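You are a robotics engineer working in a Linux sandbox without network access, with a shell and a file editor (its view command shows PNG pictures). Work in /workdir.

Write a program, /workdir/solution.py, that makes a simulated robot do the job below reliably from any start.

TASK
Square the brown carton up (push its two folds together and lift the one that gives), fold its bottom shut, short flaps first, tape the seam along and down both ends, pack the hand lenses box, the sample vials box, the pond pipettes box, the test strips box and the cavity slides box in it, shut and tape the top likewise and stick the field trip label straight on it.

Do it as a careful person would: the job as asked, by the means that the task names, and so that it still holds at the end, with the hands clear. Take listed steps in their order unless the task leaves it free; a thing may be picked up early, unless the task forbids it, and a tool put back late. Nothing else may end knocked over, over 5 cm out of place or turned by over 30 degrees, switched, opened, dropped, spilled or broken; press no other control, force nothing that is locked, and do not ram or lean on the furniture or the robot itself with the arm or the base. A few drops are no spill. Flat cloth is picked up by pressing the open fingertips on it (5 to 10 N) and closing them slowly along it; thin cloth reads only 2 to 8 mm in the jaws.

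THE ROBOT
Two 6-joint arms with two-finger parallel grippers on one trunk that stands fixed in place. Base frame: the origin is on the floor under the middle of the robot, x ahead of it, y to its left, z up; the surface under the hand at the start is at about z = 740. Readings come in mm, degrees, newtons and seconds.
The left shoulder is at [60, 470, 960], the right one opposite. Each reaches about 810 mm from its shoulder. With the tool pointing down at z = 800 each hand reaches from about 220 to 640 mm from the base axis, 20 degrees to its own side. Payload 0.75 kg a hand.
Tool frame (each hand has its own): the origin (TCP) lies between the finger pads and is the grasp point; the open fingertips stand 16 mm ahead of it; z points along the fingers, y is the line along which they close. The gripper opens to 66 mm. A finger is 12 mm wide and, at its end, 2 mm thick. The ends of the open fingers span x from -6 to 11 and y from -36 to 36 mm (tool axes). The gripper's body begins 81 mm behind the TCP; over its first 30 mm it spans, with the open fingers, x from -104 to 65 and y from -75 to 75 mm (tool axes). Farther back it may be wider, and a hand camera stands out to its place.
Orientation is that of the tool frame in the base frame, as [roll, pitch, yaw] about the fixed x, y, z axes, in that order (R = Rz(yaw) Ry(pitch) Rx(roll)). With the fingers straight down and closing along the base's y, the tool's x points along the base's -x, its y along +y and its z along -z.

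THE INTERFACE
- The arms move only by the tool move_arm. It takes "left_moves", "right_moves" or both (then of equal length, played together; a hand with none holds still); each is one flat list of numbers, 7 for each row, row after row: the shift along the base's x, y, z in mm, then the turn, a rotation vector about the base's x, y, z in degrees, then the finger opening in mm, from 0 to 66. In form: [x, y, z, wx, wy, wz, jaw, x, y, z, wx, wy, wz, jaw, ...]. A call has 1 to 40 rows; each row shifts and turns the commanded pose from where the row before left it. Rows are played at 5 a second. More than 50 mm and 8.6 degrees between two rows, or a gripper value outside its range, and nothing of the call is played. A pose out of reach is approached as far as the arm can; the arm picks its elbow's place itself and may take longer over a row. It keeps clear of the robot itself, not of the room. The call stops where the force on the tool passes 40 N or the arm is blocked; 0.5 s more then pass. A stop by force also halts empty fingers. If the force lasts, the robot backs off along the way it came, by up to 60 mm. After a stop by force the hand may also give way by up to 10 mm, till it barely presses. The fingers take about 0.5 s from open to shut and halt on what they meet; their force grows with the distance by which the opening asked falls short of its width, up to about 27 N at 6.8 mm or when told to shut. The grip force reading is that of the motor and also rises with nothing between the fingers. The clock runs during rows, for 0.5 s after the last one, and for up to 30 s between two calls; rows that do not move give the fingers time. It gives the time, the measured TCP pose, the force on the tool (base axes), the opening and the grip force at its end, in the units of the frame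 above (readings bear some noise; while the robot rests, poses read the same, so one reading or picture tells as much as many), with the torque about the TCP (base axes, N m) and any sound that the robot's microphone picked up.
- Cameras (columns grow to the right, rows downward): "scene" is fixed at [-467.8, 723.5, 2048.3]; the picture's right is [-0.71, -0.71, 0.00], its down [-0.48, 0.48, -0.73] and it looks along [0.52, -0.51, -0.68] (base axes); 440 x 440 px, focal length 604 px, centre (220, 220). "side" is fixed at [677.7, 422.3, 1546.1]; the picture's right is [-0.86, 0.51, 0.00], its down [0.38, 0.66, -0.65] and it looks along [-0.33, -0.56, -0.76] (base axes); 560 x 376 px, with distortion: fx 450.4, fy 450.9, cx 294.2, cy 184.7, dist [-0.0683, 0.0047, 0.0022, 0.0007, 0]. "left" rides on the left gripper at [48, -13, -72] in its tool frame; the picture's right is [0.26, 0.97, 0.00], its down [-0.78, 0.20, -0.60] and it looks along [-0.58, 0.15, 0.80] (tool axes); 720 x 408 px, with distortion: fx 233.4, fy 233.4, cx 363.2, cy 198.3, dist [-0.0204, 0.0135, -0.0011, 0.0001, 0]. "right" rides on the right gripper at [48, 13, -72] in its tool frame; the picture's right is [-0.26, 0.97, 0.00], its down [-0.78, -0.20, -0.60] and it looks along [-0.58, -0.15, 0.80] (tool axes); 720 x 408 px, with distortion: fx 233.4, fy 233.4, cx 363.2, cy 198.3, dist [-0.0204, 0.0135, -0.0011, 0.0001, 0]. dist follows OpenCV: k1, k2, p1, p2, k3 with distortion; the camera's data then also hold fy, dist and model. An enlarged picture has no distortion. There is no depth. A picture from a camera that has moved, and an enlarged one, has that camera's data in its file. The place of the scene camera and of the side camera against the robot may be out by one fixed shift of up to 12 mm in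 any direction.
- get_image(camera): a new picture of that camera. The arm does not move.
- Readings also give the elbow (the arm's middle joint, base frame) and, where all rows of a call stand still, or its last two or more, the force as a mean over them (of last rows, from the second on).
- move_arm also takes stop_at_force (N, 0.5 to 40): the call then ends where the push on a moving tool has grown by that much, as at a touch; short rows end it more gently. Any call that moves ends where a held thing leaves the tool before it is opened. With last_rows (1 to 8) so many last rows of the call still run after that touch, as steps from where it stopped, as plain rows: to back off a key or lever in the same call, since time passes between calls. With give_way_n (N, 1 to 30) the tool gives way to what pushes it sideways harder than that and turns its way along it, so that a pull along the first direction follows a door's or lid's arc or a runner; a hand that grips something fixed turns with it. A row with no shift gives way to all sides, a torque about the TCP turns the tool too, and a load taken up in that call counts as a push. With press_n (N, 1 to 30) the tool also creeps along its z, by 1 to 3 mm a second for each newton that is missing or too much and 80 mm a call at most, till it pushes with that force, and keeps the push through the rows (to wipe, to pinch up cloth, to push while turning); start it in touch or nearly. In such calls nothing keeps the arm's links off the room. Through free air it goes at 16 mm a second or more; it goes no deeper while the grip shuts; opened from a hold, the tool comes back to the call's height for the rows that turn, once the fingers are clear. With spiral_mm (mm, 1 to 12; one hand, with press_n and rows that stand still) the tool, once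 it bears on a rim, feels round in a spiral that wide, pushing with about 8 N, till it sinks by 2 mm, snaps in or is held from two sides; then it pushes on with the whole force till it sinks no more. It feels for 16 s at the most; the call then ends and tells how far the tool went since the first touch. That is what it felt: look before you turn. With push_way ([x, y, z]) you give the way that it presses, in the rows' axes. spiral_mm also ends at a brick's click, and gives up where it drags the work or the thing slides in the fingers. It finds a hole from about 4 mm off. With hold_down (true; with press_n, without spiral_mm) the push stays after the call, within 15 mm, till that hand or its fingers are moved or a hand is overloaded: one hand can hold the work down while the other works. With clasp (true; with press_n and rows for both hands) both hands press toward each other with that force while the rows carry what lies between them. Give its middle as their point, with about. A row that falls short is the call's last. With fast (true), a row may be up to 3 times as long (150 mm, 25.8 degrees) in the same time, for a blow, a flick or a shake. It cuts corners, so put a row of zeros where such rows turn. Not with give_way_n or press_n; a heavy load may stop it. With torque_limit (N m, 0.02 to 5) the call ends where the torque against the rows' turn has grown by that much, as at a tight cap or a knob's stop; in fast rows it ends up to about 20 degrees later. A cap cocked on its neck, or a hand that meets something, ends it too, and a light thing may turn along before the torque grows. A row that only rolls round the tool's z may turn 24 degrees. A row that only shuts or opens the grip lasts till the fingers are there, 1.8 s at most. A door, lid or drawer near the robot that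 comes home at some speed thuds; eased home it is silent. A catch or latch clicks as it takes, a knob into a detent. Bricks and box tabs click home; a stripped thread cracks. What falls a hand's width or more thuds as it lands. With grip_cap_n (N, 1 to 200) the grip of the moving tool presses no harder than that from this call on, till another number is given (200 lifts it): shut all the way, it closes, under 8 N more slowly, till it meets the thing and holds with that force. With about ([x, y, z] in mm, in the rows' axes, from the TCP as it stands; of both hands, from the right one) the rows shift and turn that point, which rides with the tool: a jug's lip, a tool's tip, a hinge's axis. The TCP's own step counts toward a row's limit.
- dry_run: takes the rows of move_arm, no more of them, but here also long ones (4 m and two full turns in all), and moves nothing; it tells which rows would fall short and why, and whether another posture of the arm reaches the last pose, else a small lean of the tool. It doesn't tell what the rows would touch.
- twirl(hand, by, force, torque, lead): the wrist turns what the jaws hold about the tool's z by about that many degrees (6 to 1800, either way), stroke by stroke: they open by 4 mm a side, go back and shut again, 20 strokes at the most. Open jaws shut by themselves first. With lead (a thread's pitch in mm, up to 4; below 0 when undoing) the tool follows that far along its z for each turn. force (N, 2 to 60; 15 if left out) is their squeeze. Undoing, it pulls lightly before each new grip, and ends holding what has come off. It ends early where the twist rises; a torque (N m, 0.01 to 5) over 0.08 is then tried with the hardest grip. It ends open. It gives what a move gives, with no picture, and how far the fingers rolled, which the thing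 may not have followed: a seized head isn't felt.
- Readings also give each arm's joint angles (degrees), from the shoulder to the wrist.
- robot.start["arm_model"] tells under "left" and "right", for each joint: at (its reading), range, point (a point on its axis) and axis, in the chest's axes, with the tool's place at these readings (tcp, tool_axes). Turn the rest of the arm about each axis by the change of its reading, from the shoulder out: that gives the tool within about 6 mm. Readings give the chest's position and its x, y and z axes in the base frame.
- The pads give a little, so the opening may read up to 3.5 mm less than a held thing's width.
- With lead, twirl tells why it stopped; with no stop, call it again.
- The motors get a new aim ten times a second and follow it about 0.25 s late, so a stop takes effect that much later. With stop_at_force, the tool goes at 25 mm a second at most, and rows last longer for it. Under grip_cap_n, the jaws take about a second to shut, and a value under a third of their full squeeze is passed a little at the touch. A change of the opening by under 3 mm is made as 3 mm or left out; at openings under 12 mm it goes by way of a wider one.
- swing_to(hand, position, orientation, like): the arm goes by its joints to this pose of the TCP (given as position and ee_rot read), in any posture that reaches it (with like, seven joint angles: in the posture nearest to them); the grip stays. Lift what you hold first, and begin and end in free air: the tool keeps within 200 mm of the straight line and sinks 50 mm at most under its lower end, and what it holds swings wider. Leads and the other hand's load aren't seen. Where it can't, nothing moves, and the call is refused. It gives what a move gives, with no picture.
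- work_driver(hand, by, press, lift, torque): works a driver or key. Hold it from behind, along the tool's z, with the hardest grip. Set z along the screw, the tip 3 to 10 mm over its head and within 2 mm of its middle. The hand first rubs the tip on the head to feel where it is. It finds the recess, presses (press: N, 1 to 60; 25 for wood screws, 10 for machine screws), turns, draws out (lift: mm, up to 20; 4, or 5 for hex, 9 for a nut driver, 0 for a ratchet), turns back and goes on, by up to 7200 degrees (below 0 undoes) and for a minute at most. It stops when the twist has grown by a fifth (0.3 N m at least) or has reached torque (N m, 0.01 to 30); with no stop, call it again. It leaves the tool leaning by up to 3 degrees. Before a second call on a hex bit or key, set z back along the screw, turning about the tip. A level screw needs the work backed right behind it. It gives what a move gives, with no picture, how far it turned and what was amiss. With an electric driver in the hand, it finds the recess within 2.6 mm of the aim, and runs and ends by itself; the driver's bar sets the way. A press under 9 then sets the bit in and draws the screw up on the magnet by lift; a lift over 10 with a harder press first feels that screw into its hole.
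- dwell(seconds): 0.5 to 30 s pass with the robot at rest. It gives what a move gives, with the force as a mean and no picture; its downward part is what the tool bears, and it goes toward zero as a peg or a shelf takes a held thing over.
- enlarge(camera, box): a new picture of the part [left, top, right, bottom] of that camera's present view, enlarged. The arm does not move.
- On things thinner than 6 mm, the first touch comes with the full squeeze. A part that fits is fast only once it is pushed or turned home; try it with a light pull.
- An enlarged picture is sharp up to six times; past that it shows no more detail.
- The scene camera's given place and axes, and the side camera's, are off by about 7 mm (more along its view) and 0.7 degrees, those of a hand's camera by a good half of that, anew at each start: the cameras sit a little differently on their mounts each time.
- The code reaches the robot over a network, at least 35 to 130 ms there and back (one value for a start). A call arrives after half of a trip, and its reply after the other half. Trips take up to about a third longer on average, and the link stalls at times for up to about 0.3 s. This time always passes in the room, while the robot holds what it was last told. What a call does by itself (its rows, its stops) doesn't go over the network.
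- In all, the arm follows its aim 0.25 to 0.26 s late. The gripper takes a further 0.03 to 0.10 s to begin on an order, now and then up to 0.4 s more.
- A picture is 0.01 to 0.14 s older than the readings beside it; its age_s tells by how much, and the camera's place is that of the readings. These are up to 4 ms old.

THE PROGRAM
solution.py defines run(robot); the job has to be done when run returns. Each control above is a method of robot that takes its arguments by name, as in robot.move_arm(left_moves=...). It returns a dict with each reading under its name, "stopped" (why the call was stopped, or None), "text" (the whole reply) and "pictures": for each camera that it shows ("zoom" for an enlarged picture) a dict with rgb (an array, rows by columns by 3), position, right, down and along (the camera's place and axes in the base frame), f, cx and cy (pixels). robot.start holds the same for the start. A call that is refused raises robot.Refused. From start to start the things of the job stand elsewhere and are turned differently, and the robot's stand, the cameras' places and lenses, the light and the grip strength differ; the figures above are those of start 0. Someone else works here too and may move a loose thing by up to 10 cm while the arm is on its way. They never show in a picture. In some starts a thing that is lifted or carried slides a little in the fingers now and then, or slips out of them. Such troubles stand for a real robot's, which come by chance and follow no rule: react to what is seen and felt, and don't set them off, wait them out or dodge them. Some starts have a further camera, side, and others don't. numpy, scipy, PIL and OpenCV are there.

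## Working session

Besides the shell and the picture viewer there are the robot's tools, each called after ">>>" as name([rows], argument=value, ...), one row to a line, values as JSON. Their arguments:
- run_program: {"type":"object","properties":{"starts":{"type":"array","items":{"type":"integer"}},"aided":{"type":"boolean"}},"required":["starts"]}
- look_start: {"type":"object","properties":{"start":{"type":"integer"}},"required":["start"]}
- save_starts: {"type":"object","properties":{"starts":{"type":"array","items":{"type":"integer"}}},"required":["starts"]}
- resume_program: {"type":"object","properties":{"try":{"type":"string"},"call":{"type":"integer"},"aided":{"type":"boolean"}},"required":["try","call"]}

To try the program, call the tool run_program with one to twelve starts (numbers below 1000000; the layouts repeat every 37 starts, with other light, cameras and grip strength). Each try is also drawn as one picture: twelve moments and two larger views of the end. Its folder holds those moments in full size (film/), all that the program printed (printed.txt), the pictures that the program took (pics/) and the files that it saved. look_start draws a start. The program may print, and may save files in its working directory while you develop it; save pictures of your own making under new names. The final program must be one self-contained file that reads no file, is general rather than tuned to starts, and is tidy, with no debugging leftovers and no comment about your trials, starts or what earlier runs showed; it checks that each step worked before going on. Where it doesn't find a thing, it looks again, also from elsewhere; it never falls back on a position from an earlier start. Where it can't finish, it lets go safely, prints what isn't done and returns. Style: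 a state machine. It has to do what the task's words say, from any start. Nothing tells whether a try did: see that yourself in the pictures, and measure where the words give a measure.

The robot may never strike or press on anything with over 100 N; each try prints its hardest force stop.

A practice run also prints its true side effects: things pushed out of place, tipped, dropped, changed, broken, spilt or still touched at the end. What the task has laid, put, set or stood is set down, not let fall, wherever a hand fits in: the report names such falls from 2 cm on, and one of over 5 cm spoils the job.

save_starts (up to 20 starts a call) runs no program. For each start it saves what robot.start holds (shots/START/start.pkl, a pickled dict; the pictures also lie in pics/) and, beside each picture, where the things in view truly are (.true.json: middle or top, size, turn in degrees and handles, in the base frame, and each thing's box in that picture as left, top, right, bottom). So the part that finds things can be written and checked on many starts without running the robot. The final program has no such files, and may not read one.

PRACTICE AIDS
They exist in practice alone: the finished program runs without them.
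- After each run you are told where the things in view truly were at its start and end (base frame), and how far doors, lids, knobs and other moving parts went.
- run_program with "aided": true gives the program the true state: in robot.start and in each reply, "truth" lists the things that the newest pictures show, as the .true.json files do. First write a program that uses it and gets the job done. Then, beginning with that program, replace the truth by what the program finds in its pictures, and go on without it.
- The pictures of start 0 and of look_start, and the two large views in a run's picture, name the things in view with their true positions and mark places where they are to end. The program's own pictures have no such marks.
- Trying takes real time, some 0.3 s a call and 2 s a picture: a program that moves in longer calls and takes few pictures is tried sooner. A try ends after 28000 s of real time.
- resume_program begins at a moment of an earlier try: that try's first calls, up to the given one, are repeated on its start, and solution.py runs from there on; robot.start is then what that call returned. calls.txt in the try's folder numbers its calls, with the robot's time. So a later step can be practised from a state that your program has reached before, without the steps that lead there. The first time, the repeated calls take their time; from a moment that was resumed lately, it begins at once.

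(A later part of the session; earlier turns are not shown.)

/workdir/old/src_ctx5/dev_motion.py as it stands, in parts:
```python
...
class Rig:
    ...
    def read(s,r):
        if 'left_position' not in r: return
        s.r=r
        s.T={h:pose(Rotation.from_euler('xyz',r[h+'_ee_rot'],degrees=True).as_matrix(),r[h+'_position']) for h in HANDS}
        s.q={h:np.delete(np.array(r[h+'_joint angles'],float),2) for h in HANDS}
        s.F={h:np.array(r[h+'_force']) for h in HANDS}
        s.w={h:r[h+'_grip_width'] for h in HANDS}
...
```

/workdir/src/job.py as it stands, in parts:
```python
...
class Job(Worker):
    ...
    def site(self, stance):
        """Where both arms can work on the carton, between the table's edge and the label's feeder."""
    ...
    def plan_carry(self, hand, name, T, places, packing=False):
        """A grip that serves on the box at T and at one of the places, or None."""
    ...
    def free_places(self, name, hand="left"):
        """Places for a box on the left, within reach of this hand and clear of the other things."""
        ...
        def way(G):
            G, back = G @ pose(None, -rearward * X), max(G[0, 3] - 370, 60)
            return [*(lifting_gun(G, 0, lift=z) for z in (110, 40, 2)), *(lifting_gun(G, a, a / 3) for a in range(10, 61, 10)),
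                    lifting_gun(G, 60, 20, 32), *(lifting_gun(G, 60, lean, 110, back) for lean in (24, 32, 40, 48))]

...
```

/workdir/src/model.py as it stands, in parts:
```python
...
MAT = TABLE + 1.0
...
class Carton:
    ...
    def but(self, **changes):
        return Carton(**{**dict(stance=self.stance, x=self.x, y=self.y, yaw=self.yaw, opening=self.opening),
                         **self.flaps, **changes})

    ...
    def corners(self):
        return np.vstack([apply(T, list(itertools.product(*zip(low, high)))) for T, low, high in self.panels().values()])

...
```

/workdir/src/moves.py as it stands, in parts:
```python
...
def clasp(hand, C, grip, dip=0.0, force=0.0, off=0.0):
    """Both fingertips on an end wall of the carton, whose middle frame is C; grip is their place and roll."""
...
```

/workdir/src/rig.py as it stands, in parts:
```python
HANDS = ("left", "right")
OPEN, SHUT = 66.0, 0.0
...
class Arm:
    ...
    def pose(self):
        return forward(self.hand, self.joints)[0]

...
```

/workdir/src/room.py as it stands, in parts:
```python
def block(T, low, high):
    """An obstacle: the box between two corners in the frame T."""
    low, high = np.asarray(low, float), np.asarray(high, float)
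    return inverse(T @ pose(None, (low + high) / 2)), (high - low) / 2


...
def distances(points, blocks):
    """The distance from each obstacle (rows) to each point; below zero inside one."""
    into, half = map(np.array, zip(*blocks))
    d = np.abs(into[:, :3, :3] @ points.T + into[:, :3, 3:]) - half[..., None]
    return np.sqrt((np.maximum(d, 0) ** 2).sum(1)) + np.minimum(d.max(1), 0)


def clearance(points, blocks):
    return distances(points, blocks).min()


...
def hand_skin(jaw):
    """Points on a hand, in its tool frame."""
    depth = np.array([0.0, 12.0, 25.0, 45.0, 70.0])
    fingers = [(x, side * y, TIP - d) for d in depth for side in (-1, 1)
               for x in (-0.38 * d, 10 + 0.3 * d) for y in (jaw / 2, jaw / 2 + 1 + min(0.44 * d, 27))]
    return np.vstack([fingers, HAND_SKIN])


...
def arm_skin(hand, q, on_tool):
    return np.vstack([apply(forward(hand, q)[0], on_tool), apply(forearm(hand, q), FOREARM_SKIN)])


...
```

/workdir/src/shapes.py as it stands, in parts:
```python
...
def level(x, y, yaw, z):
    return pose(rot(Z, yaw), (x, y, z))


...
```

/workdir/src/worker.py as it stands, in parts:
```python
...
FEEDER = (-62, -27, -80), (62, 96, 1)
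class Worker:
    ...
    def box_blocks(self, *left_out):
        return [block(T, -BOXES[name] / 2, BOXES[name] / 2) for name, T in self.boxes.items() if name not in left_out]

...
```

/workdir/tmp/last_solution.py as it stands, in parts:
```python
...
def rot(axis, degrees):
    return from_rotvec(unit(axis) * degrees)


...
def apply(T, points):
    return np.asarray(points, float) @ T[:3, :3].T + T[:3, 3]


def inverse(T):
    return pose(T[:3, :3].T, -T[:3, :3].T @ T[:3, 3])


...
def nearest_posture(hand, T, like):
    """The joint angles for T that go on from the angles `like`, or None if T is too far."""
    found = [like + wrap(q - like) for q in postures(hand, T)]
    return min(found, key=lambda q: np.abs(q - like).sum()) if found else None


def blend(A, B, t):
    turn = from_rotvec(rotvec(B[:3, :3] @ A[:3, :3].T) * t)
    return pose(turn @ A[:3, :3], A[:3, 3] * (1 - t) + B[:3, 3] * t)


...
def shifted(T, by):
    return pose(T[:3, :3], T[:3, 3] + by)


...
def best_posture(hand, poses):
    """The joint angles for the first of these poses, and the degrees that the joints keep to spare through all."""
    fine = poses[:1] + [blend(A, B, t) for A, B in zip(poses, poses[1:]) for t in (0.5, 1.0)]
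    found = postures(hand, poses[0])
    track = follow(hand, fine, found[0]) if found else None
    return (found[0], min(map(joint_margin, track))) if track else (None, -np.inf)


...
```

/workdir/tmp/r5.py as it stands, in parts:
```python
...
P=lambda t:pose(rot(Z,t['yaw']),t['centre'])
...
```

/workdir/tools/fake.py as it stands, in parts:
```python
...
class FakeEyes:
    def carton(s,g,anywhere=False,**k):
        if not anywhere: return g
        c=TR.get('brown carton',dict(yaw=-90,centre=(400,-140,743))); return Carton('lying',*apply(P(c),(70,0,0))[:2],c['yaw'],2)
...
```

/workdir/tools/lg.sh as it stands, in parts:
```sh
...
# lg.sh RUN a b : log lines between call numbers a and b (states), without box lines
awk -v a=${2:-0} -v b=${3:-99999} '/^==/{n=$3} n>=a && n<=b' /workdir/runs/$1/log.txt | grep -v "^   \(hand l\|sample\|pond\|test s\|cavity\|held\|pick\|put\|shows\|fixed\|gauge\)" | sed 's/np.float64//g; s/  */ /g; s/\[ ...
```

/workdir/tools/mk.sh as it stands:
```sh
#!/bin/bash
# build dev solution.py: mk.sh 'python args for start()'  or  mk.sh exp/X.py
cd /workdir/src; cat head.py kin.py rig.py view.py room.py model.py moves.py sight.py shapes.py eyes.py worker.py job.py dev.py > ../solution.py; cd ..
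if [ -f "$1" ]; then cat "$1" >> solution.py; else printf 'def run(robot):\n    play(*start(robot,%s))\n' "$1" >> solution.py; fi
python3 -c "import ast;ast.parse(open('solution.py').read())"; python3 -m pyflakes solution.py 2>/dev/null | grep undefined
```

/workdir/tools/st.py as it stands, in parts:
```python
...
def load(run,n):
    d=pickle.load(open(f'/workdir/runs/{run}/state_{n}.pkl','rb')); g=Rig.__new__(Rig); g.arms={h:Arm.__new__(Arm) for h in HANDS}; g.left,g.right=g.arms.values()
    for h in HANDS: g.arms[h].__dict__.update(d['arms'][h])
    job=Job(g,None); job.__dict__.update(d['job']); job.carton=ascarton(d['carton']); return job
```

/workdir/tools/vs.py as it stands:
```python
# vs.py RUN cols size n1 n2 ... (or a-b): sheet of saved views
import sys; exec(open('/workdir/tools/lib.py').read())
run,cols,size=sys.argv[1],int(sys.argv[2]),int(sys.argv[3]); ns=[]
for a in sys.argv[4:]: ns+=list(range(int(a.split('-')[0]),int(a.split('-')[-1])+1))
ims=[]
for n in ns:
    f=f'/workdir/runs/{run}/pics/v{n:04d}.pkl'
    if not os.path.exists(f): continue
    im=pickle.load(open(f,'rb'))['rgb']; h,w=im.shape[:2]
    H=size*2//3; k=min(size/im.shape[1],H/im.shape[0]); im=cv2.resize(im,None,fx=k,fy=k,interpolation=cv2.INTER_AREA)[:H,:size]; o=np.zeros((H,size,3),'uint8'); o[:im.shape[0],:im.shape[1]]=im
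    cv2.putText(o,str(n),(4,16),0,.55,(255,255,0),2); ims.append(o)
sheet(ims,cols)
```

```bash
cd /workdir && cat > tools/track.py <<'E'
import sys,glob,pickle,re,numpy as np
run,name=sys.argv[1],sys.argv[2]
last=None
for f in sorted(glob.glob(f'/workdir/runs/{run}/pics/q*.pkl')):
    kind,a,seen,T=pickle.load(open(f,'rb'))
    for k,t in T.items():
        if name in k:
            cur=(np.round(t['centre']),round(t['yaw']),t.get('tilt'))
            if last is None or np.abs(cur[0]-last[0]).max()>2 or cur[2]!=last[2]:
                print(f.split('/')[-1],kind,k,cur,'(prev seen',prev if last is not None else None,')'); last=cur
            prev=f.split('/')[-1]
E
python3 tools/track.py 119_start4 pond; cat tmp/g5.py; python3 tools/track.py 119_start1 gun | head
```

```text
q0032_68.pkl carton pond pipettes box (array([361., 176., 754.]), 9, 0) (prev seen None )
q0042_104.pkl box pond pipettes box (array([365., 173., 754.]), 8, 0) (prev seen q0032_75.pkl )
q0388_654.pkl carton pond pipettes box (array([368., 154., 759.]), 5, 90) (prev seen q0377_641.pkl )
q0580_989.pkl carton pond pipettes box (array([369., 150., 759.]), 5, 90) (prev seen q0568_976.pkl )
q0646_1121.pkl carton pond pipettes box (array([370., 146., 759.]), 5, 90) (prev seen q0634_1108.pkl )
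import sys; exec(open('/workdir/tools/lib.py').read()); sys.path.insert(0,'/workdir/tools'); from lay import truth
P=lambda t:pose(rot(Z,t['yaw']),t['centre'])
def stops(C,end,dips,turn):
    A,B=C.pose,end.pose; back=B@pose(rot(X,-turn)); way=[(A,dips[0]),(shifted(A,12*Z),dips[0])]
    for t in np.linspace(0,1,2+abs(turn)//22):
        D=blend(A,back,t)@pose(rot(X,turn*t)); lowest=apply(D@inverse(A),C.corners())[:,2].min()
        way.append((shifted(D,Z*(MAT+(48 if turn else 14)-lowest)),dips[0]+(dips[1]-dips[0])*t))
    return way+[(shifted(B,14*Z),dips[1]),(B,dips[1])]
def pts(way,grip):
    Ts=[clasp('right',shifted(way[0][0],25*Z),grip,way[0][1],off=50),clasp('right',way[0][0],grip,way[0][1],off=12)]+[clasp('right',C,grip,d) for C,d in way]+[clasp('right',way[-1][0],grip,way[-1][1],off=10),clasp('right',shifted(way[-1][0],25*Z),grip,way[-1][1],off=55)]
    return [apply(T,hand_skin(56)) for T in Ts]
L=Carton('lying',347,-195,-90,2).opened(90); U=Carton('bottom up',322,-157,-90); V=Carton('upright',370,-155,-91.5)
a=pts(stops(L,U,(0,-12),-90),(0,40,0)); b=pts(stops(U.with_flaps((90,)*4),V.but(bottom=(90,)*4),(-12,12),180),(14,0,13))
for n,p in (('stand',a),('turn',b)): print(n,[ (round(q[:,2].min()),*q[q[:,2].argmin(),:2].round().astype(int).tolist()) for q in p])
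rows=[]
for s in range(37):
    t=truth(s).get('red tape gun')
    if not t: rows.append((0,s,'unseen')); continue
    G=P(t); bl=[block(G,*p) for p in GUN_PARTS]
    rows.append((-t['centre'][1],s,'x%.0f y%.0f yaw%.0f'%(*t['centre'][:2],t['yaw']),'stand %.0f'%min(clearance(q,bl) for q in a),'turn',np.round([clearance(q,bl) for q in b[:5]]),'%.0f'%min(clearance(q,bl) for q in b)))
for r in sorted(rows)[:22]: print(*r[1:])
q0032_68.pkl carton red tape gun (array([ 424., -416.,  769.]), 11, 0) (prev seen None )
q0049_108.pkl held red tape gun (array([ 419., -417.,  769.]), 11, 0) (prev seen q0032_75.pkl )
q0152_321.pkl carton red tape gun (array([ 421., -421.,  769.]), 10, 0) (prev seen q0093_204.pkl )
q0234_501.pkl carton red tape gun (array([ 422., -425.,  769.]), 6, 0) (prev seen q0175_384.pkl )
q0297_616.pkl carton red tape gun (array([ 422., -439.,  769.]), 13, 0) (prev seen q0287_603.pkl )
q0385_749.pkl hang red tape gun (array([ 437., -438.,  974.]), 10, 79) (prev seen q0373_736.pkl )
q0390_762.pkl hang red tape gun (array([ 436., -438.,  974.]), 10, 80) (prev seen q0385_749.pkl )
q0395_772.pkl hang red tape gun (array([ 296.,   10., 1030.]), 106, 91) (prev seen q0390_762.pkl )
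q0416_795.pkl hang red tape gun (array([ 313.,  -48., 1067.]), 87, 88) (prev seen q0399_785.pkl )
q0433_821.pkl hang red tape gun (array([ 331., -346., 1008.]), 94, 88) (prev seen q0420_808.pkl )
```

```bash
cd /workdir && cat tools/st.py | head -30; cat tools/fake.py | head -120
```

```text
# load(RUN,n) -> job with a fake rig in that state (no robot)
exec(open('/workdir/tools/lib.py').read())
class _R: pass
def load(run,n):
    d=pickle.load(open(f'/workdir/runs/{run}/state_{n}.pkl','rb')); g=Rig.__new__(Rig); g.arms={h:Arm.__new__(Arm) for h in HANDS}; g.left,g.right=g.arms.values()
    for h in HANDS: g.arms[h].__dict__.update(d['arms'][h])
    job=Job(g,None); job.__dict__.update(d['job']); job.carton=ascarton(d['carton']); return job
# offline dry run of the job with perfect tracking: fake.py START...
import sys; exec(open('/workdir/tools/lib.py').read()); sys.path.insert(0,'/workdir/tools'); from lay import truth
V=len(sys.argv)==2; log=print if V else lambda *a,**k:0; GIVE=GIVE*0; FRICTION=FRICTION*0
class Fake:
    class Refused(Exception): pass
    def __init__(s):
        s.q={h:PARKED[h].copy() for h in HANDS}; s.T={h:forward(h,s.q[h])[0] for h in HANDS}; s.jaw={h:66 for h in HANDS}; s.t=0; s.w=2.3; s.start=s.reply(); s.reset()
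    def reset(s): s.m={h:(99,999) for h in HANDS}
    def reply(s):
        r={'heard':'rip','stopped':None,'time_s':s.t,'pictures':{}}
        for h in HANDS:
            q=s.q[h]+sag(h,s.q[h]); T=forward(h,q)[0]
            r.update({h+'_ee_rot':Rotation.from_matrix(T[:3,:3]).as_euler('xyz',degrees=True),h+'_position':T[:3,3],h+'_joint angles':np.insert(q,2,0),h+'_force':np.zeros(3),h+'_grip_width':max(s.jaw[h],s.w),h+'_gripper_force':0})
        return r
    def swing_to(s,**k): return s.reply()
    def move_arm(s,**k):
        for h in HANDS:
            for r in np.reshape(k.get(h+'_moves',[]),(-1,7)):
                assert np.linalg.norm(r[:3])<=50 and np.linalg.norm(r[3:6])<=8.6,r
                s.T[h]=pose(from_rotvec(r[3:6])@s.T[h][:3,:3],s.T[h][:3,3]+r[:3]); s.q[h]=nearest_posture(h,s.T[h],s.q[h]); s.jaw[h]=r[6]
                s.m[h]=np.minimum(s.m[h],(joint_margin(s.q[h]),clearance(apply(s.T[h],HAND_SKIN),JOB.things('carton','gun',*[c[0] for c in JOB.carried.values()]))))
        s.t+=.2*max(len(k.get(h+'_moves',[]))/7 for h in HANDS)+.6
        return s.reply()
P=lambda t:pose(rot(Z,t['yaw']),t['centre'])
class FakeEyes:
    def carton(s,g,anywhere=False,**k):
        if not anywhere: return g
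        c=TR.get('brown carton',dict(yaw=-90,centre=(400,-140,743))); return Carton('lying',*apply(P(c),(70,0,0))[:2],c['yaw'],2)
    def box(s,name,g,hid):
        if sys._getframe(4).f_code.co_name=='pull_box': print(START,'pulled',name,g[:2,3])
        ROB.w=BOXES[name][1]-1; return g if g is not None else P(TR.get(name+' box',dict(yaw=0,centre=(450,400,755))))
    def level_thing(s,kind,g):
        ROB.w=22 if kind=='gun' else 0
        return g if g is not None else P(TR.get({'gun':'red tape gun','label':'field trip label'}[kind],dict(yaw=10,centre=(420,-560,769))))
    def mat(s,c): return pose(None,(EDGES_.get(START,214)+178,-200,741))
    def gun_in_hand(s,*a,**k): return vec(23,0,0,0,0)
    def label_in_hand(s,h,p): return p
    def label_at(s,L): return L if L[2,3]>825 else None
    def box_shows(s,*a): return True
    def __getattr__(s,n): return lambda *a,**k:None
def peek(*a): pass
trace_gun=peek_label=peek_box=peek
def failed(job,state,t): print(START,'TROUBLE',state,t); raise Stop
def mark(job,state):
    if V or min(m[0] for m in ROB.m.values())<0 or min(m[1] for m in ROB.m.values())<0: print(START,getattr(job,'prev',''),{h:np.round(m) for h,m in ROB.m.items()},'t%.0f'%ROB.t)
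    ROB.reset(); job.prev=state
    if not state.startswith('tape_') and state!='put_gun_back': ROB.w=2.3
EDGES_=json.load(open('/workdir/tools/edges.json')) if os.path.exists('/workdir/tools/edges.json') else {}; EDGES_={int(k):v for k,v in EDGES_.items()}
if __name__=='__main__':
    for START in map(int,sys.argv[1:]):
        TR=truth(START); ROB=Fake(); JOB=Job(Rig(ROB),FakeEyes())
        try: JOB.run()
        except Stop: pass
```

```bash
cd /workdir && cat > tmp/s1.py <<'E'
exec(open('/workdir/tools/st.py').read())
job=load('119_start4',369)
def stops(C,end,dips,turn):
    A,B=C.pose,end.pose; back=B@pose(rot(X,-turn)); way=[(A,dips[0]),(shifted(A,12*Z),dips[0])]
    for t in np.linspace(0,1,2+abs(turn)//22):
        D=blend(A,back,t)@pose(rot(X,turn*t)); lowest=apply(D@inverse(A),C.corners())[:,2].min()
        way.append((shifted(D,Z*(MAT+(48 if turn else 14)-lowest)),dips[0]+(dips[1]-dips[0])*t))
    return way+[(shifted(B,14*Z),dips[1]),(B,dips[1])]
end=job.carton.but(**job.site('upright')); way=stops(job.carton,end,(-12,12),180); grip=(14,0,13)
for hand in HANDS:
    Ts=[clasp(hand,shifted(way[0][0],25*Z),grip,way[0][1],off=50),clasp(hand,way[0][0],grip,way[0][1],off=12)]+[clasp(hand,C,grip,d) for C,d in way]+[clasp(hand,shifted(way[-1][0],25*Z),grip,way[-1][1],off=55)]
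    q,sp=best_posture(hand,Ts); print(hand,q,sp)
    for T in Ts:
        q=nearest_posture(hand,T,q); P=arm_skin(hand,q,hand_skin(56)); lo=P[P[:,2]<790]
        print(T[:3,3],T[:3,2],q.round(),'low',P[P[:,2].argmin()],(lo.min(0),lo.max(0)) if len(lo) else '', round(clearance(P,job.box_blocks())))
E
python3 tmp/s1.py; python3 tools/vs.py 119_start4 4 400 374-388
```

```text
left [ 43.9  34.3 117.6 127.6  59.   35.4] 18.360174842624566
[326.5  25.6 868.2] [ 0.  -1.  -0.2] [ 44.  34. 118. 128.  59.  35.] low [321.9 139.  777. ] (array([273.3, 134.8, 777. ]), array([321.9, 181. , 789.6])) 12
[327.9 -12.4 843.2] [ 0.  -1.  -0.2] [ 48.  41. 110. 131.  57.  35.] low [323.3 101.  752. ] (array([273.1,  93.3, 752. ]), array([331.8, 143. , 789.4])) 4
[328.4 -24.3 843.2] [ 0.  -1.  -0.2] [ 49.  42. 108. 132.  56.  36.] low [323.7  89.  752. ] (array([273.6,  81.3, 752. ]), array([332.3, 131. , 789.4])) 16
[328.4 -24.3 855.2] [ 0.  -1.  -0.2] [ 49.  40. 108. 131.  55.  37.] low [323.7  89.  764. ] (array([273.6,  82.7, 764. ]), array([328. , 131. , 788.8])) 17
[328.4 -24.3 889.2] [ 0.  -1.  -0.2] [ 49.  35. 109. 129.  52.  41.] low [323.7  89.  798. ]  42
[338.8 -24.7 907.3] [ 0.1 -1.  -0.2] [ 49.  34. 109. 133.  53.  19.] low [318.6  82.  810.4]  54
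[349.2 -25.2 911.3] [ 0.1 -1.  -0.1] [ 48.  35. 108. 135.  57.  -2.] low [367.2  78.4 810.7]  56
[358.9 -25.9 901. ] [ 0.1 -1.  -0. ] [ 46.  40. 105. 134.  62. -23.] low [414.9  73.9 811. ]  61
[367.  -26.7 877.6] [ 0. -1. -0.] [ 45.  46. 101. 131.  66. -42.] low [369.5  45.8 799.8]  64
[373.  -27.5 872. ] [-0. -1. -0.] [ 43.  48.  97. 126.  67. -59.] low [405.8  44.1 800.6]  68
[376.6 -28.4 884.9] [-0.1 -1.  -0. ] [ 42.  46.  95. 121.  65. -74.] low [368.4  46.9 810.3]  80
[377.7 -29.3 886.8] [-0.1 -1.  -0.1] [ 42.  45.  94. 116.  63. -91.] low [398.4  47.7 816.5]  86
[376.8 -30.2 878.1] [-0.1 -1.  -0.2] [  42.   44.   95.  115.   59. -109.] low [371.4  38.5 816.9]  89
[374.4 -30.9 858.7] [-0.  -1.  -0.2] [  44.   44.   96.  118.   55. -132.] low [390.8  40.  802.2]  86
[374.4 -30.9 824.7] [-0.  -1.  -0.2] [  44.   49.   95.  120.   56. -136.] low [390.8  40.  768.2] (array([332.3,  36.4, 768.2]), array([394.8,  66.4, 788.1])) 53
[374.4 -30.9 810.7] [-0.  -1.  -0.2] [  44.   52.   94.  120.   57. -137.] low [390.8  40.  754.2] (array([332.3, -31.3, 754.2]), array([437.6,  80.5, 789.7])) 40
[375.8  24.  835.7] [-0.  -1.  -0.2] [  38.   44.  105.  116.   61. -139.] low [392.3  94.9 779.2] (array([353.3,  94.1, 779.2]), array([393. , 121.3, 789.2])) 39
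right [-10.2  28.8 132.8  74.5  82.5  31.2] 19.81490974659448
[ 339.6 -326.4  868.2] [-0.   1.  -0.2] [-10.  29. 133.  75.  82.  31.] low [ 343.4 -439.8  777. ] (array([ 294.7, -481.9,  777. ]), array([ 345. , -439.3,  789.6])) 454
[ 338.2 -288.5  843.2] [-0.   1.  -0.2] [ -3.  34. 133.  82.  79.  27.] low [ 342.  -401.8  752. ] (array([ 293.3, -443.9,  752. ]), array([ 350. , -394.1,  789.4])) 415
[ 337.7 -276.5  843.2] [-0.   1.  -0.2] [ -0.  34. 133.  85.  79.  27.] low [ 341.6 -389.9  752. ] (array([ 292.8, -431.9,  752. ]), array([ 349.5, -382.1,  789.4])) 404
[ 337.7 -276.5  855.2] [-0.   1.  -0.2] [ -0.  31. 134.  84.  79.  29.] low [ 341.6 -389.9  764. ] (array([ 292.8, -431.9,  764. ]), array([ 346.3, -385.6,  788.8])) 406
[ 337.7 -276.5  889.2] [-0.   1.  -0.2] [ -0.  24. 135.  83.  80.  35.] low [ 341.6 -389.9  798. ]  414
[ 346.4 -276.8  907.3] [ 0.   1.  -0.2] [ -1.  22. 136.  87.  82.  15.] low [ 332.7 -384.5  810.4]  419
[ 355.1 -277.1  911.3] [ 0.1  1.  -0.1] [ -1.  24. 135.  90.  85.  -6.] low [ 377.8 -379.8  810.7]  422
[ 362.9 -277.5  901. ] [ 0.  1. -0.] [ -1.  29. 132.  90.  88. -29.] low [ 422.1 -375.4  811. ]  421
[ 369.2 -277.9  877.6] [ 0.  1. -0.] [ -1.  36. 128.  89.  90. -51.] low [ 373.1 -350.2  799.8]  411
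[ 373.5 -278.3  872. ] [-0.  1. -0.] [ -1.  38. 125.  87.  91. -70.] low [ 406.6 -349.8  800.6]  405
[ 375.3 -278.7  884.9] [-0.1  1.  -0. ] [ -1.  35. 124.  85.  90. -86.] low [ 366.4 -353.9  810.3]  405
[ 374.7 -279.   886.8] [-0.1  1.  -0.1] [  -1.   32.  125.   83.   87. -104.] low [ 393.6 -356.5  816.5]  404
[ 372.  -279.1  878.1] [-0.   1.  -0.2] [  -1.   31.  127.   84.   83. -124.] low [ 364.  -347.6  816.9]  403
[ 367.9 -279.1  858.7] [ 0.   1.  -0.2] [  -1.   31.  130.   87.   78. -148.] low [ 380.6 -350.8  802.2]  402
[ 367.9 -279.1  824.7] [ 0.   1.  -0.2] [  -1.   38.  128.   88.   78. -153.] low [ 380.6 -350.8  768.2] (array([ 321.6, -377.2,  768.2]), array([ 384.1, -346.4,  788.1])) 397
[ 367.9 -279.1  810.7] [ 0.   1.  -0.2] [  -1.   41.  127.   88.   78. -155.] low [ 380.6 -350.8  754.2] (array([ 321.6, -393.7,  754.2]), array([ 426.1, -280.4,  789.7])) 395
[ 366.4 -334.1  835.7] [ 0.   1.  -0.2] [ -11.   36.  128.   77.   81. -151.] low [ 379.2 -405.8  779.2] (array([ 340.3, -432.2,  779.2]), array([ 379.2, -402.9,  789.2])) 451
```

```bash
cd /workdir && for d in runs/*start*; do s=${d##*start}; l=$(grep -m1 "red tape gun #[23][0-9] " $d/log.txt 2>/dev/null | sed 's/  */ /g; s/\[ /[/g' | grep -o "\[[^]]*\]" | head -1); [ -n "$l" ] && echo "$((s % 37)) $l"; done | sort -n -u -k1,1 | sort -k3 -n -r | tr '\n' ';'; echo; grep "^==\|TROUBLE" runs/119_start1/log.txt | head -40 | tr '\n' ';'; ls runs/119_start1 runs/119_start1/film | head -40 | tr '\n' ' '
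```

```text
1 [419.5 -415.5 769. 11.3];31 [468.8 -465.8 769. 11.7];7 [405.7 -484.4 769. 22.3];16 [520.6 -518.4 769. 11.5];21 [425.7 -520. 769. 16. ];8 [438.9 -520.5 769. 10.4];24 [372.2 -521.6 769. 13.8];9 [365.1 -531. 769. 10.9];30 [441.4 -534.6 769. 12.5];20 [344. -549.6 769. 11.4];5 [389.8 -551.1 769. -3.1];4 [383.2 -569.2 769. -3.3];0 [420.2 -594.6 769. 18.5];22 [383.2 -597.3 769. 3.3];10 [370. -601.3 769. 3.4];2 [436.8 -605.8 769. 5.5];27 [356.8 -609.7 769. 6.9];13 [427. -613.3 769. 0.3];35 [348.7 -614.6 769. 11.1];6 [399.1 -615.3 769. -6.5];3 [494. -617.3 769. 10.7];11 [465.3 -632.8 769. 16.6];28 [474.4 -652.3 769. 7.4];
== survey 0 t0;== clear_site 38 t0;!! TROUBLE clear_site 63 no hand gets at the cavity slides box;== take_stock 64 t0;== clear_site 93 t0;== drag_carton 93 t0;!! TROUBLE drag_carton 145 the flat carton does not follow the hand;== take_stock 146 t0;== clear_site 175 t0;== drag_carton 175 t0;!! TROUBLE drag_carton 227 the flat carton does not follow the hand;== take_stock 228 t0;== clear_site 257 t0;== drag_carton 257 t0;== open_carton 257 t0;== stand_bottom_up 281 t0;== brace_carton 297 t0;== fold_short_flaps 312 t0;== fold_near_flap 337 t0;== fold_far_flap 350 t0;== check_flaps 364 t424;== fetch_gun 368 t0;== tape_left_wall 390 t0;== tape_seam 420 t0;== tape_right_wall 428 t501;== put_gun_back 449 t533;== check_tape 459 t0;== turn_upright 469 t0;!! TROUBLE turn_upright 478 a move fell short: stopped in row 3 (right hand): the force on the tool passed its limit at 48 N (the readings are from after the stop); the commanded pose is now the measured one;== take_stock 479 t0;== bring_back 512 t0;== take_stock 528 t0;== splay_flaps 565 t0;!! TROUBLE splay_flaps 572 a move fell short: stopped in row 15 (right hand): the force on the tool passed its limit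 at 42 N (the readings are from after the stop); the commanded pose is now the measured one;== take_stock 573 t0;== bring_back 610 t0;== take_stock 626 t0;== splay_flaps 658 t0;!! TROUBLE splay_flaps 665 a move fell short: stopped in row 8 (right hand): the force on the tool passed its limit at 40 N (the readings are from after the stop); the commanded pose is now the measured one;== take_stock 666 t0;runs/119_start1: calls.txt film film.png log.txt pics printed.txt solution.py state_0.pkl state_146.pkl state_175.pkl state_228.pkl state_257.pkl state_281.pkl state_297.pkl state_312.pkl state_337.pkl state_350.pkl state_364.pkl state_368.pkl state_38.pkl state_390.pkl state_420.pkl state_428.pkl state_449.pkl state_459.pkl state_469.pkl state_479.pkl state_512.pkl state_528.pkl state_565.pkl state_573.pkl state_610.pkl state_626.pkl state_64.pkl state_658.pkl state_666.pkl state_698.pkl state_714.pkl state_746.pkl 
```

>>> look_start(start=1)

```text
time_s: 0.0
left_position: [345.1, 235.8, 1064.1]
left_ee_rot: [179.5, -0.6, 179.8]
left_force: [0.2, 0.2, 0.0]
left_torque: [0.02, 0.03, 0.0]
left_grip_width: 66.0
left_gripper_force: 0.1
left_joint angles: [39.4, 2.4, 0.0, 86.4, 0.0, 92.1, 39.2]
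left_elbow: [116.0, 423.9, 1257.1]
right_position: [281.7, -59.9, 948.0]
right_ee_rot: [-179.1, -0.5, -179.8]
right_force: [0.5, 0.5, -0.3]
right_torque: [0.02, -0.01, -0.04]
right_grip_width: 66.0
right_gripper_force: 0.0
right_joint angles: [61.6, 24.0, 0.0, 77.9, 0.0, 79.2, 61.3]
right_elbow: [144.1, -314.8, 1209.9]
chest position: [-0.2, -0.0, 960.1]
chest axes: [[1.0, -0.0002, 0.0], [0.0002, 1.0, 0.0], [0.0, 0.0, 1.0]]
pictures: runs/120_start1/pics/000_scene.png, runs/120_start1/pics/000_right.png, runs/120_start1/pics/000_left.png, runs/120_start1/pics/000_side.png
```

View /workdir/runs/120_start1/pics/000_scene.png

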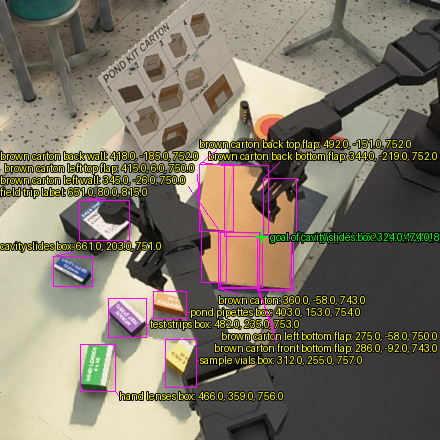

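```bash
cd /workdir && sed 's/np.float64//g; s/  */ /g; s/\[ /[/g; s/(the readings are.*//' runs/119_start7/log.txt | cut -c1-190 | awk '/^==/{n=$3} n<=330' | grep -v "^ held\|^ put\|fixed\|^ mat\|gauge" | head -100
```

```text
== survey 0 t0
 cal 2958 0.16 0.94
 C #32 LRLRLR 2401 0.98 d0.3 ly [392.8 -166.5 -103.7 2. ] [0 0 0 0] | err [1.3 1.8 0.1 0. ] [0 0 0 0] 
 hand lenses #32 LRLRLR 509 0.98 d0.7 [546.9 46.4 756. -85.9] | err [0.9 3.4 0. 0.1] 
 sample vials #32 LRLRLR 594 0.94 d0.4 [407. 135.7 757. -11.2] | err [-2. 2.7 0. 0.8] 
 pond pipette #32 LRLRLR 535 0.94 d0.5 [216.4 67.6 754. -99.3] | err [-2.6 0.6 -1. -0.3] tilt 1
 test strips #32 LRLRLR 405 0.93 d0.5 [283.5 198.3 753. 100.9] | err [-1.5 2.3 0. -0.1] 
 cavity slide #32 LRLRLR 267 0.95 d0.8 [416.9 257.8 751. -61.9] | err [-3.1 2.8 0. 0.1] 
 red tape gun #32 LRLRLR 790 0.93 d0.5 [405.7 -484.4 769. 22.3] | err [0.7 1.6 0. 0.3] 
 field trip l #32 LRLRLR 535 0.58 d0.6 [629.4 62.5 817.4 -103.3] | err [-2.6 3.5 2.4 0.7] 
== clear_site 38 t0
 pond pipette #42 Lscsi 116 0.89 d1.4 [216.6 68.1 754. -99. ] | err [-0.8 -0.4 -1. -0.3] tilt 1
 pick pond pipettes [-1.3 0.1 -1.9]
47 t80 l p[220.4 75.4 827.5] e[-1.8 2.4 -2. ] F[2. -1. -1.] w0.0 stopped in row 6 (left hand): the held thing left the tool; the commanded pose is now the measured one
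!! TROUBLE clear_site 47 a move fell short: stopped in row 6 (left hand): the held thing left the tool; the commanded pose is now the measured one
 PEEK 48 Bb=0 Bw=178 Fb=0 Ft=0 Lb=0 Lt=0 Lw=2 Rb=-0
== take_stock 48 t0
 C #56 Lscsi 343 0.94 d1.1 ly [393.3 -166.2 -103.4 1. ] [0 0 0 0] | err [2.3 -0.2 0.1 -1. ] [0 0 0 0] 
 C #62 LRscsi 568 0.93 d0.5 ly [393.5 -166.8 -103.7 1.7] [0 0 0 0] | err [2.7 -0.9 -0.2 -0.3] [0 0 0 0] 
 hand lenses #67 Lscsi 50 0.98 d1.6 [547. 45.7 756. -85.3] | err [2.5 -0.3 0. 0.4] 
 sample vials #70 Lscsi 129 0.91 d0.9 [406.8 135.2 757. -11.2] | err [-0.2 -0.2 0. 0.5] 
 pond pipette #72 scsi 76 1.00 d1.5 [214.9 73.8 754. -132.2] | err [-0.5 2.3 -1. -1.4] tilt 1
 test strips #75 Lscsi 103 0.89 d1.3 [283.2 200.1 753. 101. ] | err [0.5 2.3 0. -0.3] 
 cavity slide #78 Lscsi 72 0.90 d0.9 [416.6 258.1 751. -61.4] | err [-0.8 0.7 0. 0.3] 
== clear_site 78 t0
 pond pipette #82 Lscsi 130 0.98 d0.8 [215.8 71.9 754. -131.7] | err [0.4 0.5 -1. -0.9] tilt 1
 pick pond pipettes [0.3 0.5 -1.8]
 pond pipette #97 Lscsi 97 0.98 d0.9 [275.7 354. 754. 150.9] | err [-0.3 1.2 0. -0.4] 
 sample vials #101 Lscsi 134 0.95 d0.8 [407.8 135.7 757. -10.8] | err [0.8 0.4 0. 0.9] 
 pick sample vials [1. 1.1 -1.6]
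 sample vials #115 Lscsi 115 0.93 d0.8 [516.6 192.2 757. 147.8] | err [0.8 1.3 0. -0.5] 
 hand lenses #121 LRscsi 95 0.95 d1.0 [545.5 45.5 756. -86.6] | err [1. -0.5 0. -0.9] 
123 t175 r p[542.3 45.5 820. ] e[1.8 6.3 24.7] F[-10. -7. 5.] w65.3 stopped in row 1 (right hand): the force on the tool passed its limit at 54 N 
!! TROUBLE clear_site 123 a move fell short: stopped in row 1 (right hand): the force on the tool passed its limit at 54 N 
 PEEK 124 Bt=0 Bw=178 Fb=0 Ft=0 Lb=0 Lt=0 Lw=2
== take_stock 124 t0
 C #132 Lscsi 355 0.97 d1.1 ly [393.2 -166.5 -103.4 1. ] [0 0 0 0] | err [2.2 -0.5 0.1 -1. ] [0 0 0 0] 
 C #138 LRscsi 547 0.95 d0.6 ly [393.6 -166.7 -103.7 1.8] [0 0 0 0] | err [2.8 -0.9 -0.2 -0.2] [0 0 0 0] 
 hand lenses #143 Lscsi 11 0.24 d3.9 NONE | true [544.5 46. 756. ] -85.72 0
 lookout hand lenses box left
 hand lenses #147 LscsiLscsi 119 0.96 d1.5 [548.1 45.7 756. -85.5] | err [3.6 -0.3 0. 0.2] 
 sample vials #150 Lscsi 99 0.91 d1.5 [517.2 192.1 757. 147.8] | err [1.4 1.2 0. -0.4] 
 pond pipette #152 scsi 47 0.98 d2.4 [274.3 356.6 754. 150.7] | err [-1.7 3.9 0. -0.6] 
 test strips #154 scsi 91 0.87 d1.4 [283.3 200.4 753. 101.2] | err [0.6 2.6 0. -0.1] 
 cavity slide #156 scsi 40 0.82 d1.5 [417. 259.3 751. -61.7] | err [-0.5 1.9 0. 0.1] 
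== clear_site 156 t0
 hand lenses #162 LRscsi 97 0.94 d1.0 [545.7 45.9 756. -86.1] | err [1.2 -0.2 0. -0.4] 
 pick hand lenses [0.7 0.6 -0.9]
 hand lenses #178 LRscsi 132 0.96 d0.7 [355.7 112.6 756. -162.3] | err [-0.5 0.5 0. -0.6] 
 hand lenses #183 Lscsi 157 0.96 d0.7 [355.6 113. 756. -162.1] | err [-0.5 0.9 0. -0.4] 
 pick hand lenses [-0.3 1.4 -0.9]
 hand lenses #198 Lscsi 106 0.95 d0.9 [515.8 312.3 756. 160.6] | err [-0.4 2.4 0. 0.3] 
== drag_carton 199 t266
 C #204 LRscsi 445 0.96 d0.7 ly [392.8 -167. -103.5 1.8] [0 0 0 0] | err [1.7 -1. -0. -0.2] [0 0 0 0] 
 C #211 Rscsi 330 0.98 d0.8 ly [354.8 -187. -95.1 2. ] [0 0 0 0] | err [0.5 -0.8 -0. 0. ] [0 0 0 0] 
 C #216 LRscsi 361 0.98 d0.7 ly [354.9 -186.8 -95.1 2. ] [0 0 0 0] | err [0.6 -0.5 -0. 0. ] [0 0 0 0] 
 C #223 Rscsi 336 0.99 d0.8 ly [351.3 -194.3 -91.8 2. ] [0 0 0 0] | err [0.4 -0.6 -0. 0. ] [0 0 0 0] 
== open_carton 223 t0
 C #229 LRscsi 392 0.98 d0.8 ly [352.4 -194.8 -91.8 2. ] [0 0 0 0] | err [1.5 -1.1 -0. 0. ] [0 0 0 0] 
 span 348.94 349.04 12.91 3.25 4.3
241 t318 l p[338.2 -9.1 761.3] e[-4. -119.2 -126.5] F[-6. 6. 4.] w0.0 stopped in row 2 (right hand): the force on the tool passed its limit at 40 N 
!! TROUBLE open_carton 241 a move fell short: stopped in row 2 (right hand): the force on the tool passed its limit at 40 N 
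 PEEK 242 Bb=0 Bw=92 Fb=0 Lb=0 Lt=0 Lw=88 Rb=-0 Rw=88
== take_stock 242 t0
 C #252 Lscsi 59 0.18 d2.2 NONE | true [339.6 -237.8 -101.6 34.2] [0 0 0 0] 
 C #252 Lscsi 292 0.92 d1.2 ly [339.6 -239.6 -101.6 35.2] [0 0 0 0] | err [0. -1.7 -0. 1. ] [0 0 0 0] 
 C #258 LRscsi 494 0.89 d0.6 ly [340.8 -239.7 -102.1 34.8] [0 0 0 0] | err [1.4 -2. -0.5 0.6] [0 0 0 0] 
 hand lenses #263 Lscsi 87 0.94 d1.2 [516.1 311.3 756. 160.8] | err [-0.1 1.4 0. 0.5] 
 sample vials #266 Lscsi 85 0.90 d1.0 [516.1 191. 757. 148.3] | err [0.4 0.1 0. 0.1] 
 pond pipette #268 scsi 48 0.94 d2.4 [274.4 356.6 754. 150.7] | err [-1.5 3.9 0. -0.6] 
 test strips #271 Lscsi 108 0.92 d1.3 [282.9 200.1 753. 101. ] | err [0.2 2.4 0. -0.3] 
 cavity slide #274 Lscsi 63 0.85 d0.9 [416.6 257.6 751. -61.6] | err [-0.9 0.1 0. 0.1] 
== clear_site 274 t0
== drag_carton 274 t0
 C #278 Rscsi 339 0.92 d0.9 ly [340.1 -238.9 -101.6 35. ] [0 0 0 0] | err [0.3 -1. 0. 0.8] [0 0 0 0] 
281 t359 r p[338.4 -252.5 770.2] e[-11.2 -43.3 2.3] F[1. 1. 4.] w65.4 stopped in row 3 (right hand): the force on the tool passed its limit at 40 N 
!! TROUBLE drag_carton 281 a move fell short: stopped in row 3 (right hand): the force on the tool passed its limit at 40 N 
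 PEEK 282 Bb=-1 Bt=-0 Bw=178 Fb=1 Ft=0 Rb=1 Rt=0 Rw=2
== take_stock 282 t0
 C #289 scsi 210 0.92 d1.3 ly [341.6 -216.4 -100.3 6. ] [0 0 0 0] | err [1.1 -1.9 -0.2 -0.1] [0 -1 0 1] 
 C #295 LRscsi 507 0.93 d0.6 ly [342.2 -216.2 -100.3 6.1] [0 0 0 0] | err [1.9 -1.8 -0.1 0. ] [1 -1 -1 1] 
 hand lenses #300 Lscsi 88 0.94 d1.2 [516.4 311.1 756. 160.8] | err [0.2 1.2 0. 0.5] 
 sample vials #303 Lscsi 81 0.89 d1.2 [516.2 190.9 757. 148.5] | err [0.4 -0. 0. 0.2] 
 pond pipette #305 scsi 48 0.94 d2.4 [274.4 356.6 754. 150.7] | err [-1.6 3.9 0. -0.6] 
 test strips #308 Lscsi 107 0.90 d1.2 [283. 199.5 753. 101.1] | err [0.3 1.7 0. -0.2] 
 cavity slide #311 Lscsi 64 0.90 d0.9 [416.5 257.8 751. -61.6] | err [-1. 0.3 0. 0.1] 
== clear_site 311 t0
== drag_carton 311 t0
 C #315 Rscsi 301 0.92 d0.8 ly [341.1 -215.3 -100.2 6.1] [0 0 0 0] | err [0.4 -0.8 -0. 0. ] [0 -1 0 1] 
 C #322 Rscsi 330 0.97 d0.9 ly [347.8 -195.4 -94.4 5.7] [0 0 0 0] | err [0. -0.6 -0.1 0.1] [1 -1 0 0] 
== open_carton 322 t0
 C #328 LRscsi 333 0.94 d0.8 ly [349. -196.2 -94.5 5.7] [0 0 0 0] | err [1.5 -1.5 -0.1 0.1] [0 -1 -1 1] 
 span 348.92 346.97 12.96 2.74 3.98
 C #346 LRscsi 406 0.86 d0.9 ly [360. -131.4 -96. 76.7] [0 0 0 0] | err [1.2 0.4 0.6 -0.5] [0 -1 -1 1] 
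```

```bash
cd /workdir && sed -n '120,124p;236,243p;278,282p' runs/119_start7/calls.txt | cut -c1-420; tail -5 runs/119_start7/printed.txt; grep -l "passed its limit" runs/11[0-9]*/log.txt | while read f; do grep -H "TROUBLE.*passed its limit" $f | sed 's/(the readings.*//; s/a move fell short: //; s/the force on the tool passed its limit//' | cut -c1-140; done
```

```text
120 172.0 s enlarge
121 172.1 s enlarge
122 173.6 s move_arm
123 174.6 s move_arm
124 174.8 s enlarge
236 308.4 s move_arm
237 310.8 s move_arm
238 312.9 s move_arm
239 315.9 s move_arm
240 317.0 s move_arm
241 318.1 s move_arm
242 318.2 s enlarge
243 320.0 s move_arm
278 352.8 s enlarge
279 355.7 s move_arm
280 357.9 s move_arm
281 359.2 s move_arm
282 359.3 s enlarge
drag_carton: a move fell short: stopped in row 3 (right hand): the force on the tool passed its limit at 40 N (the readings are from after the stop); the commanded pose is now the measured one
pack_boxes: a move fell short: stopped in row 6 (left hand): the held thing left the tool; the commanded pose is now the measured one
pack_boxes: the test strips box is not where it was
fetch_gun: the gun does not show in the jaws
The job is done.
runs/116_start22/log.txt:!! TROUBLE clear_site 90 stopped in row 5 (left hand):  at 52 N 
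runs/119_start1/log.txt:!! TROUBLE turn_upright 478 stopped in row 3 (right hand):  at 48 N 
runs/119_start1/log.txt:!! TROUBLE splay_flaps 572 stopped in row 15 (right hand):  at 42 N 
runs/119_start1/log.txt:!! TROUBLE splay_flaps 665 stopped in row 8 (right hand):  at 40 N 
runs/119_start1/log.txt:!! TROUBLE splay_flaps 753 stopped in row 15 (right hand):  at 46 N 
runs/119_start7/log.txt:!! TROUBLE clear_site 123 stopped in row 1 (right hand):  at 54 N 
runs/119_start7/log.txt:!! TROUBLE open_carton 241 stopped in row 2 (right hand):  at 40 N 
runs/119_start7/log.txt:!! TROUBLE drag_carton 281 stopped in row 3 (right hand):  at 40 N 
```

```bash
cd /workdir && python3 tools/vs.py 119_start7 3 480 118-124
```

```text
(no output)
```

View /workdir/tmp/a.png

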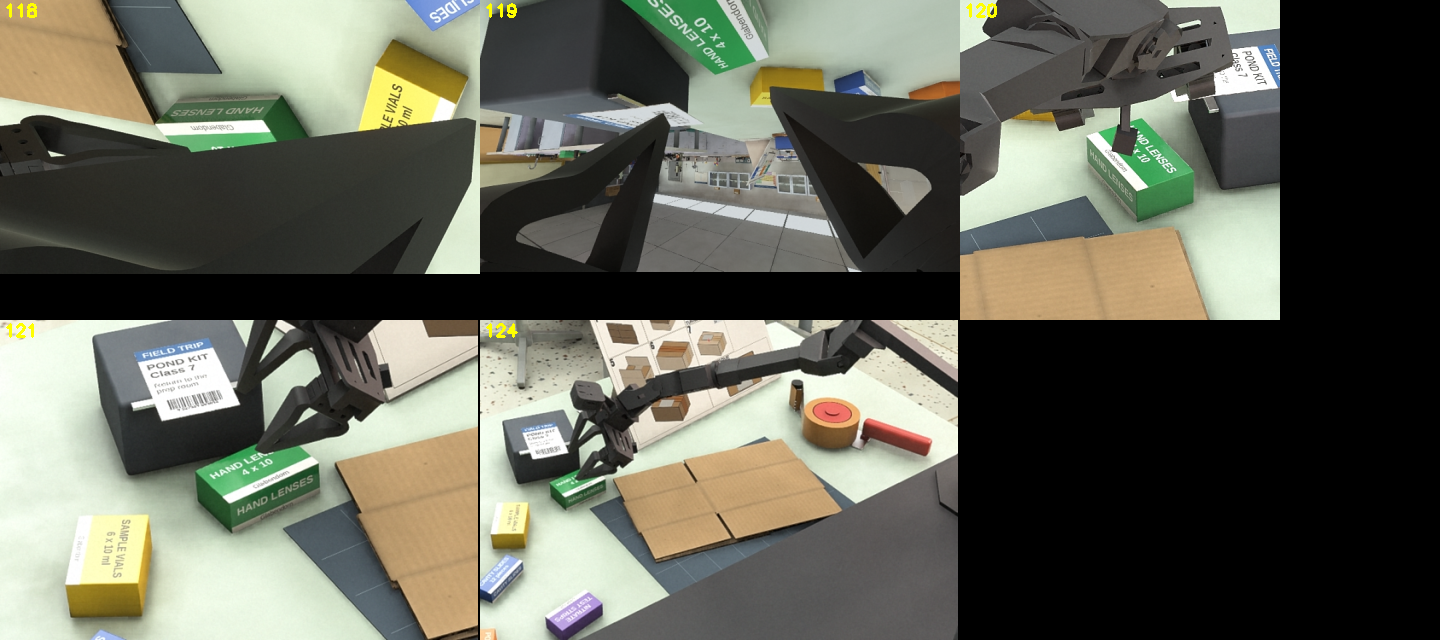

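```bash
cd /workdir && cp -r src old/src_ctx13a; tools/mk.sh "'119_start7',223,quiet=False,halt=1,stop='stand_bottom_up'"; cat > tmp/s2.py <<'E'
exec(open('/workdir/tools/st.py').read())
job=load('119_start7',78); name='hand lenses'; T=level(545.5,45.5,-86.6,756)
job.boxes['sample vials']=level(516.6,192.2,147.8,757)
p=job.plan_carry('right',name,job.boxes[name],job.free_places(name,'right')); grab=p[0]; print(grab[:3,:3].round(2))
for TT in (job.boxes[name],T):
  for z in (0,20,40,60):
    P=apply(shifted(TT@grab,z*Z),hand_skin(OPEN)); d=distances(P,[block(job.label,*FEEDER)])[0]; print(z,d.min(),hand_skin(OPEN)[d.argmin()],apply(inverse(job.label),P[d.argmin()]))
E
python3 tmp/s2.py; grep -n "LABEL_WHOLE\|LABEL_LOOKS" src/shapes.py
```

```text
[[ 0.7 -0.4 -0.6]
 [-0.1 -0.9  0.4]
 [-0.7 -0.2 -0.7]]
0 6.05922731527744 [-17.1 -53.8 -29. ] [ 52.7 -33.1  -2.1]
20 8.869288599111954 [ 17.5 -45.   -9. ] [ 64.3 -35.6 -21.3]
40 8.869288599111954 [ 17.5 -45.   -9. ] [ 64.3 -35.6  -1.3]
60 15.749177693807722 [ 13.6 -39.3   4. ] [ 52.4 -39.2  10.9]
0 7.851445342130319 [-17.1 -53.8 -29. ] [ 54.2 -34.9  -2.1]
20 11.258141376062065 [ 17.5 -45.   -9. ] [ 65.8 -37.6 -21.3]
40 11.258141376062065 [ 17.5 -45.   -9. ] [ 65.8 -37.6  -1.3]
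60 17.171195877426403 [ 13.6 -39.3   4. ] [ 53.7 -41.   10.9]
28:LABEL_WHITE, LABEL_WHOLE = [block(HERE, -LABEL_HALF, LABEL_HALF - 13 * Y)], [block(HERE, -LABEL_HALF, LABEL_HALF)]
74:LABEL_LOOKS = [("white", LABEL_WHITE, [])]
```

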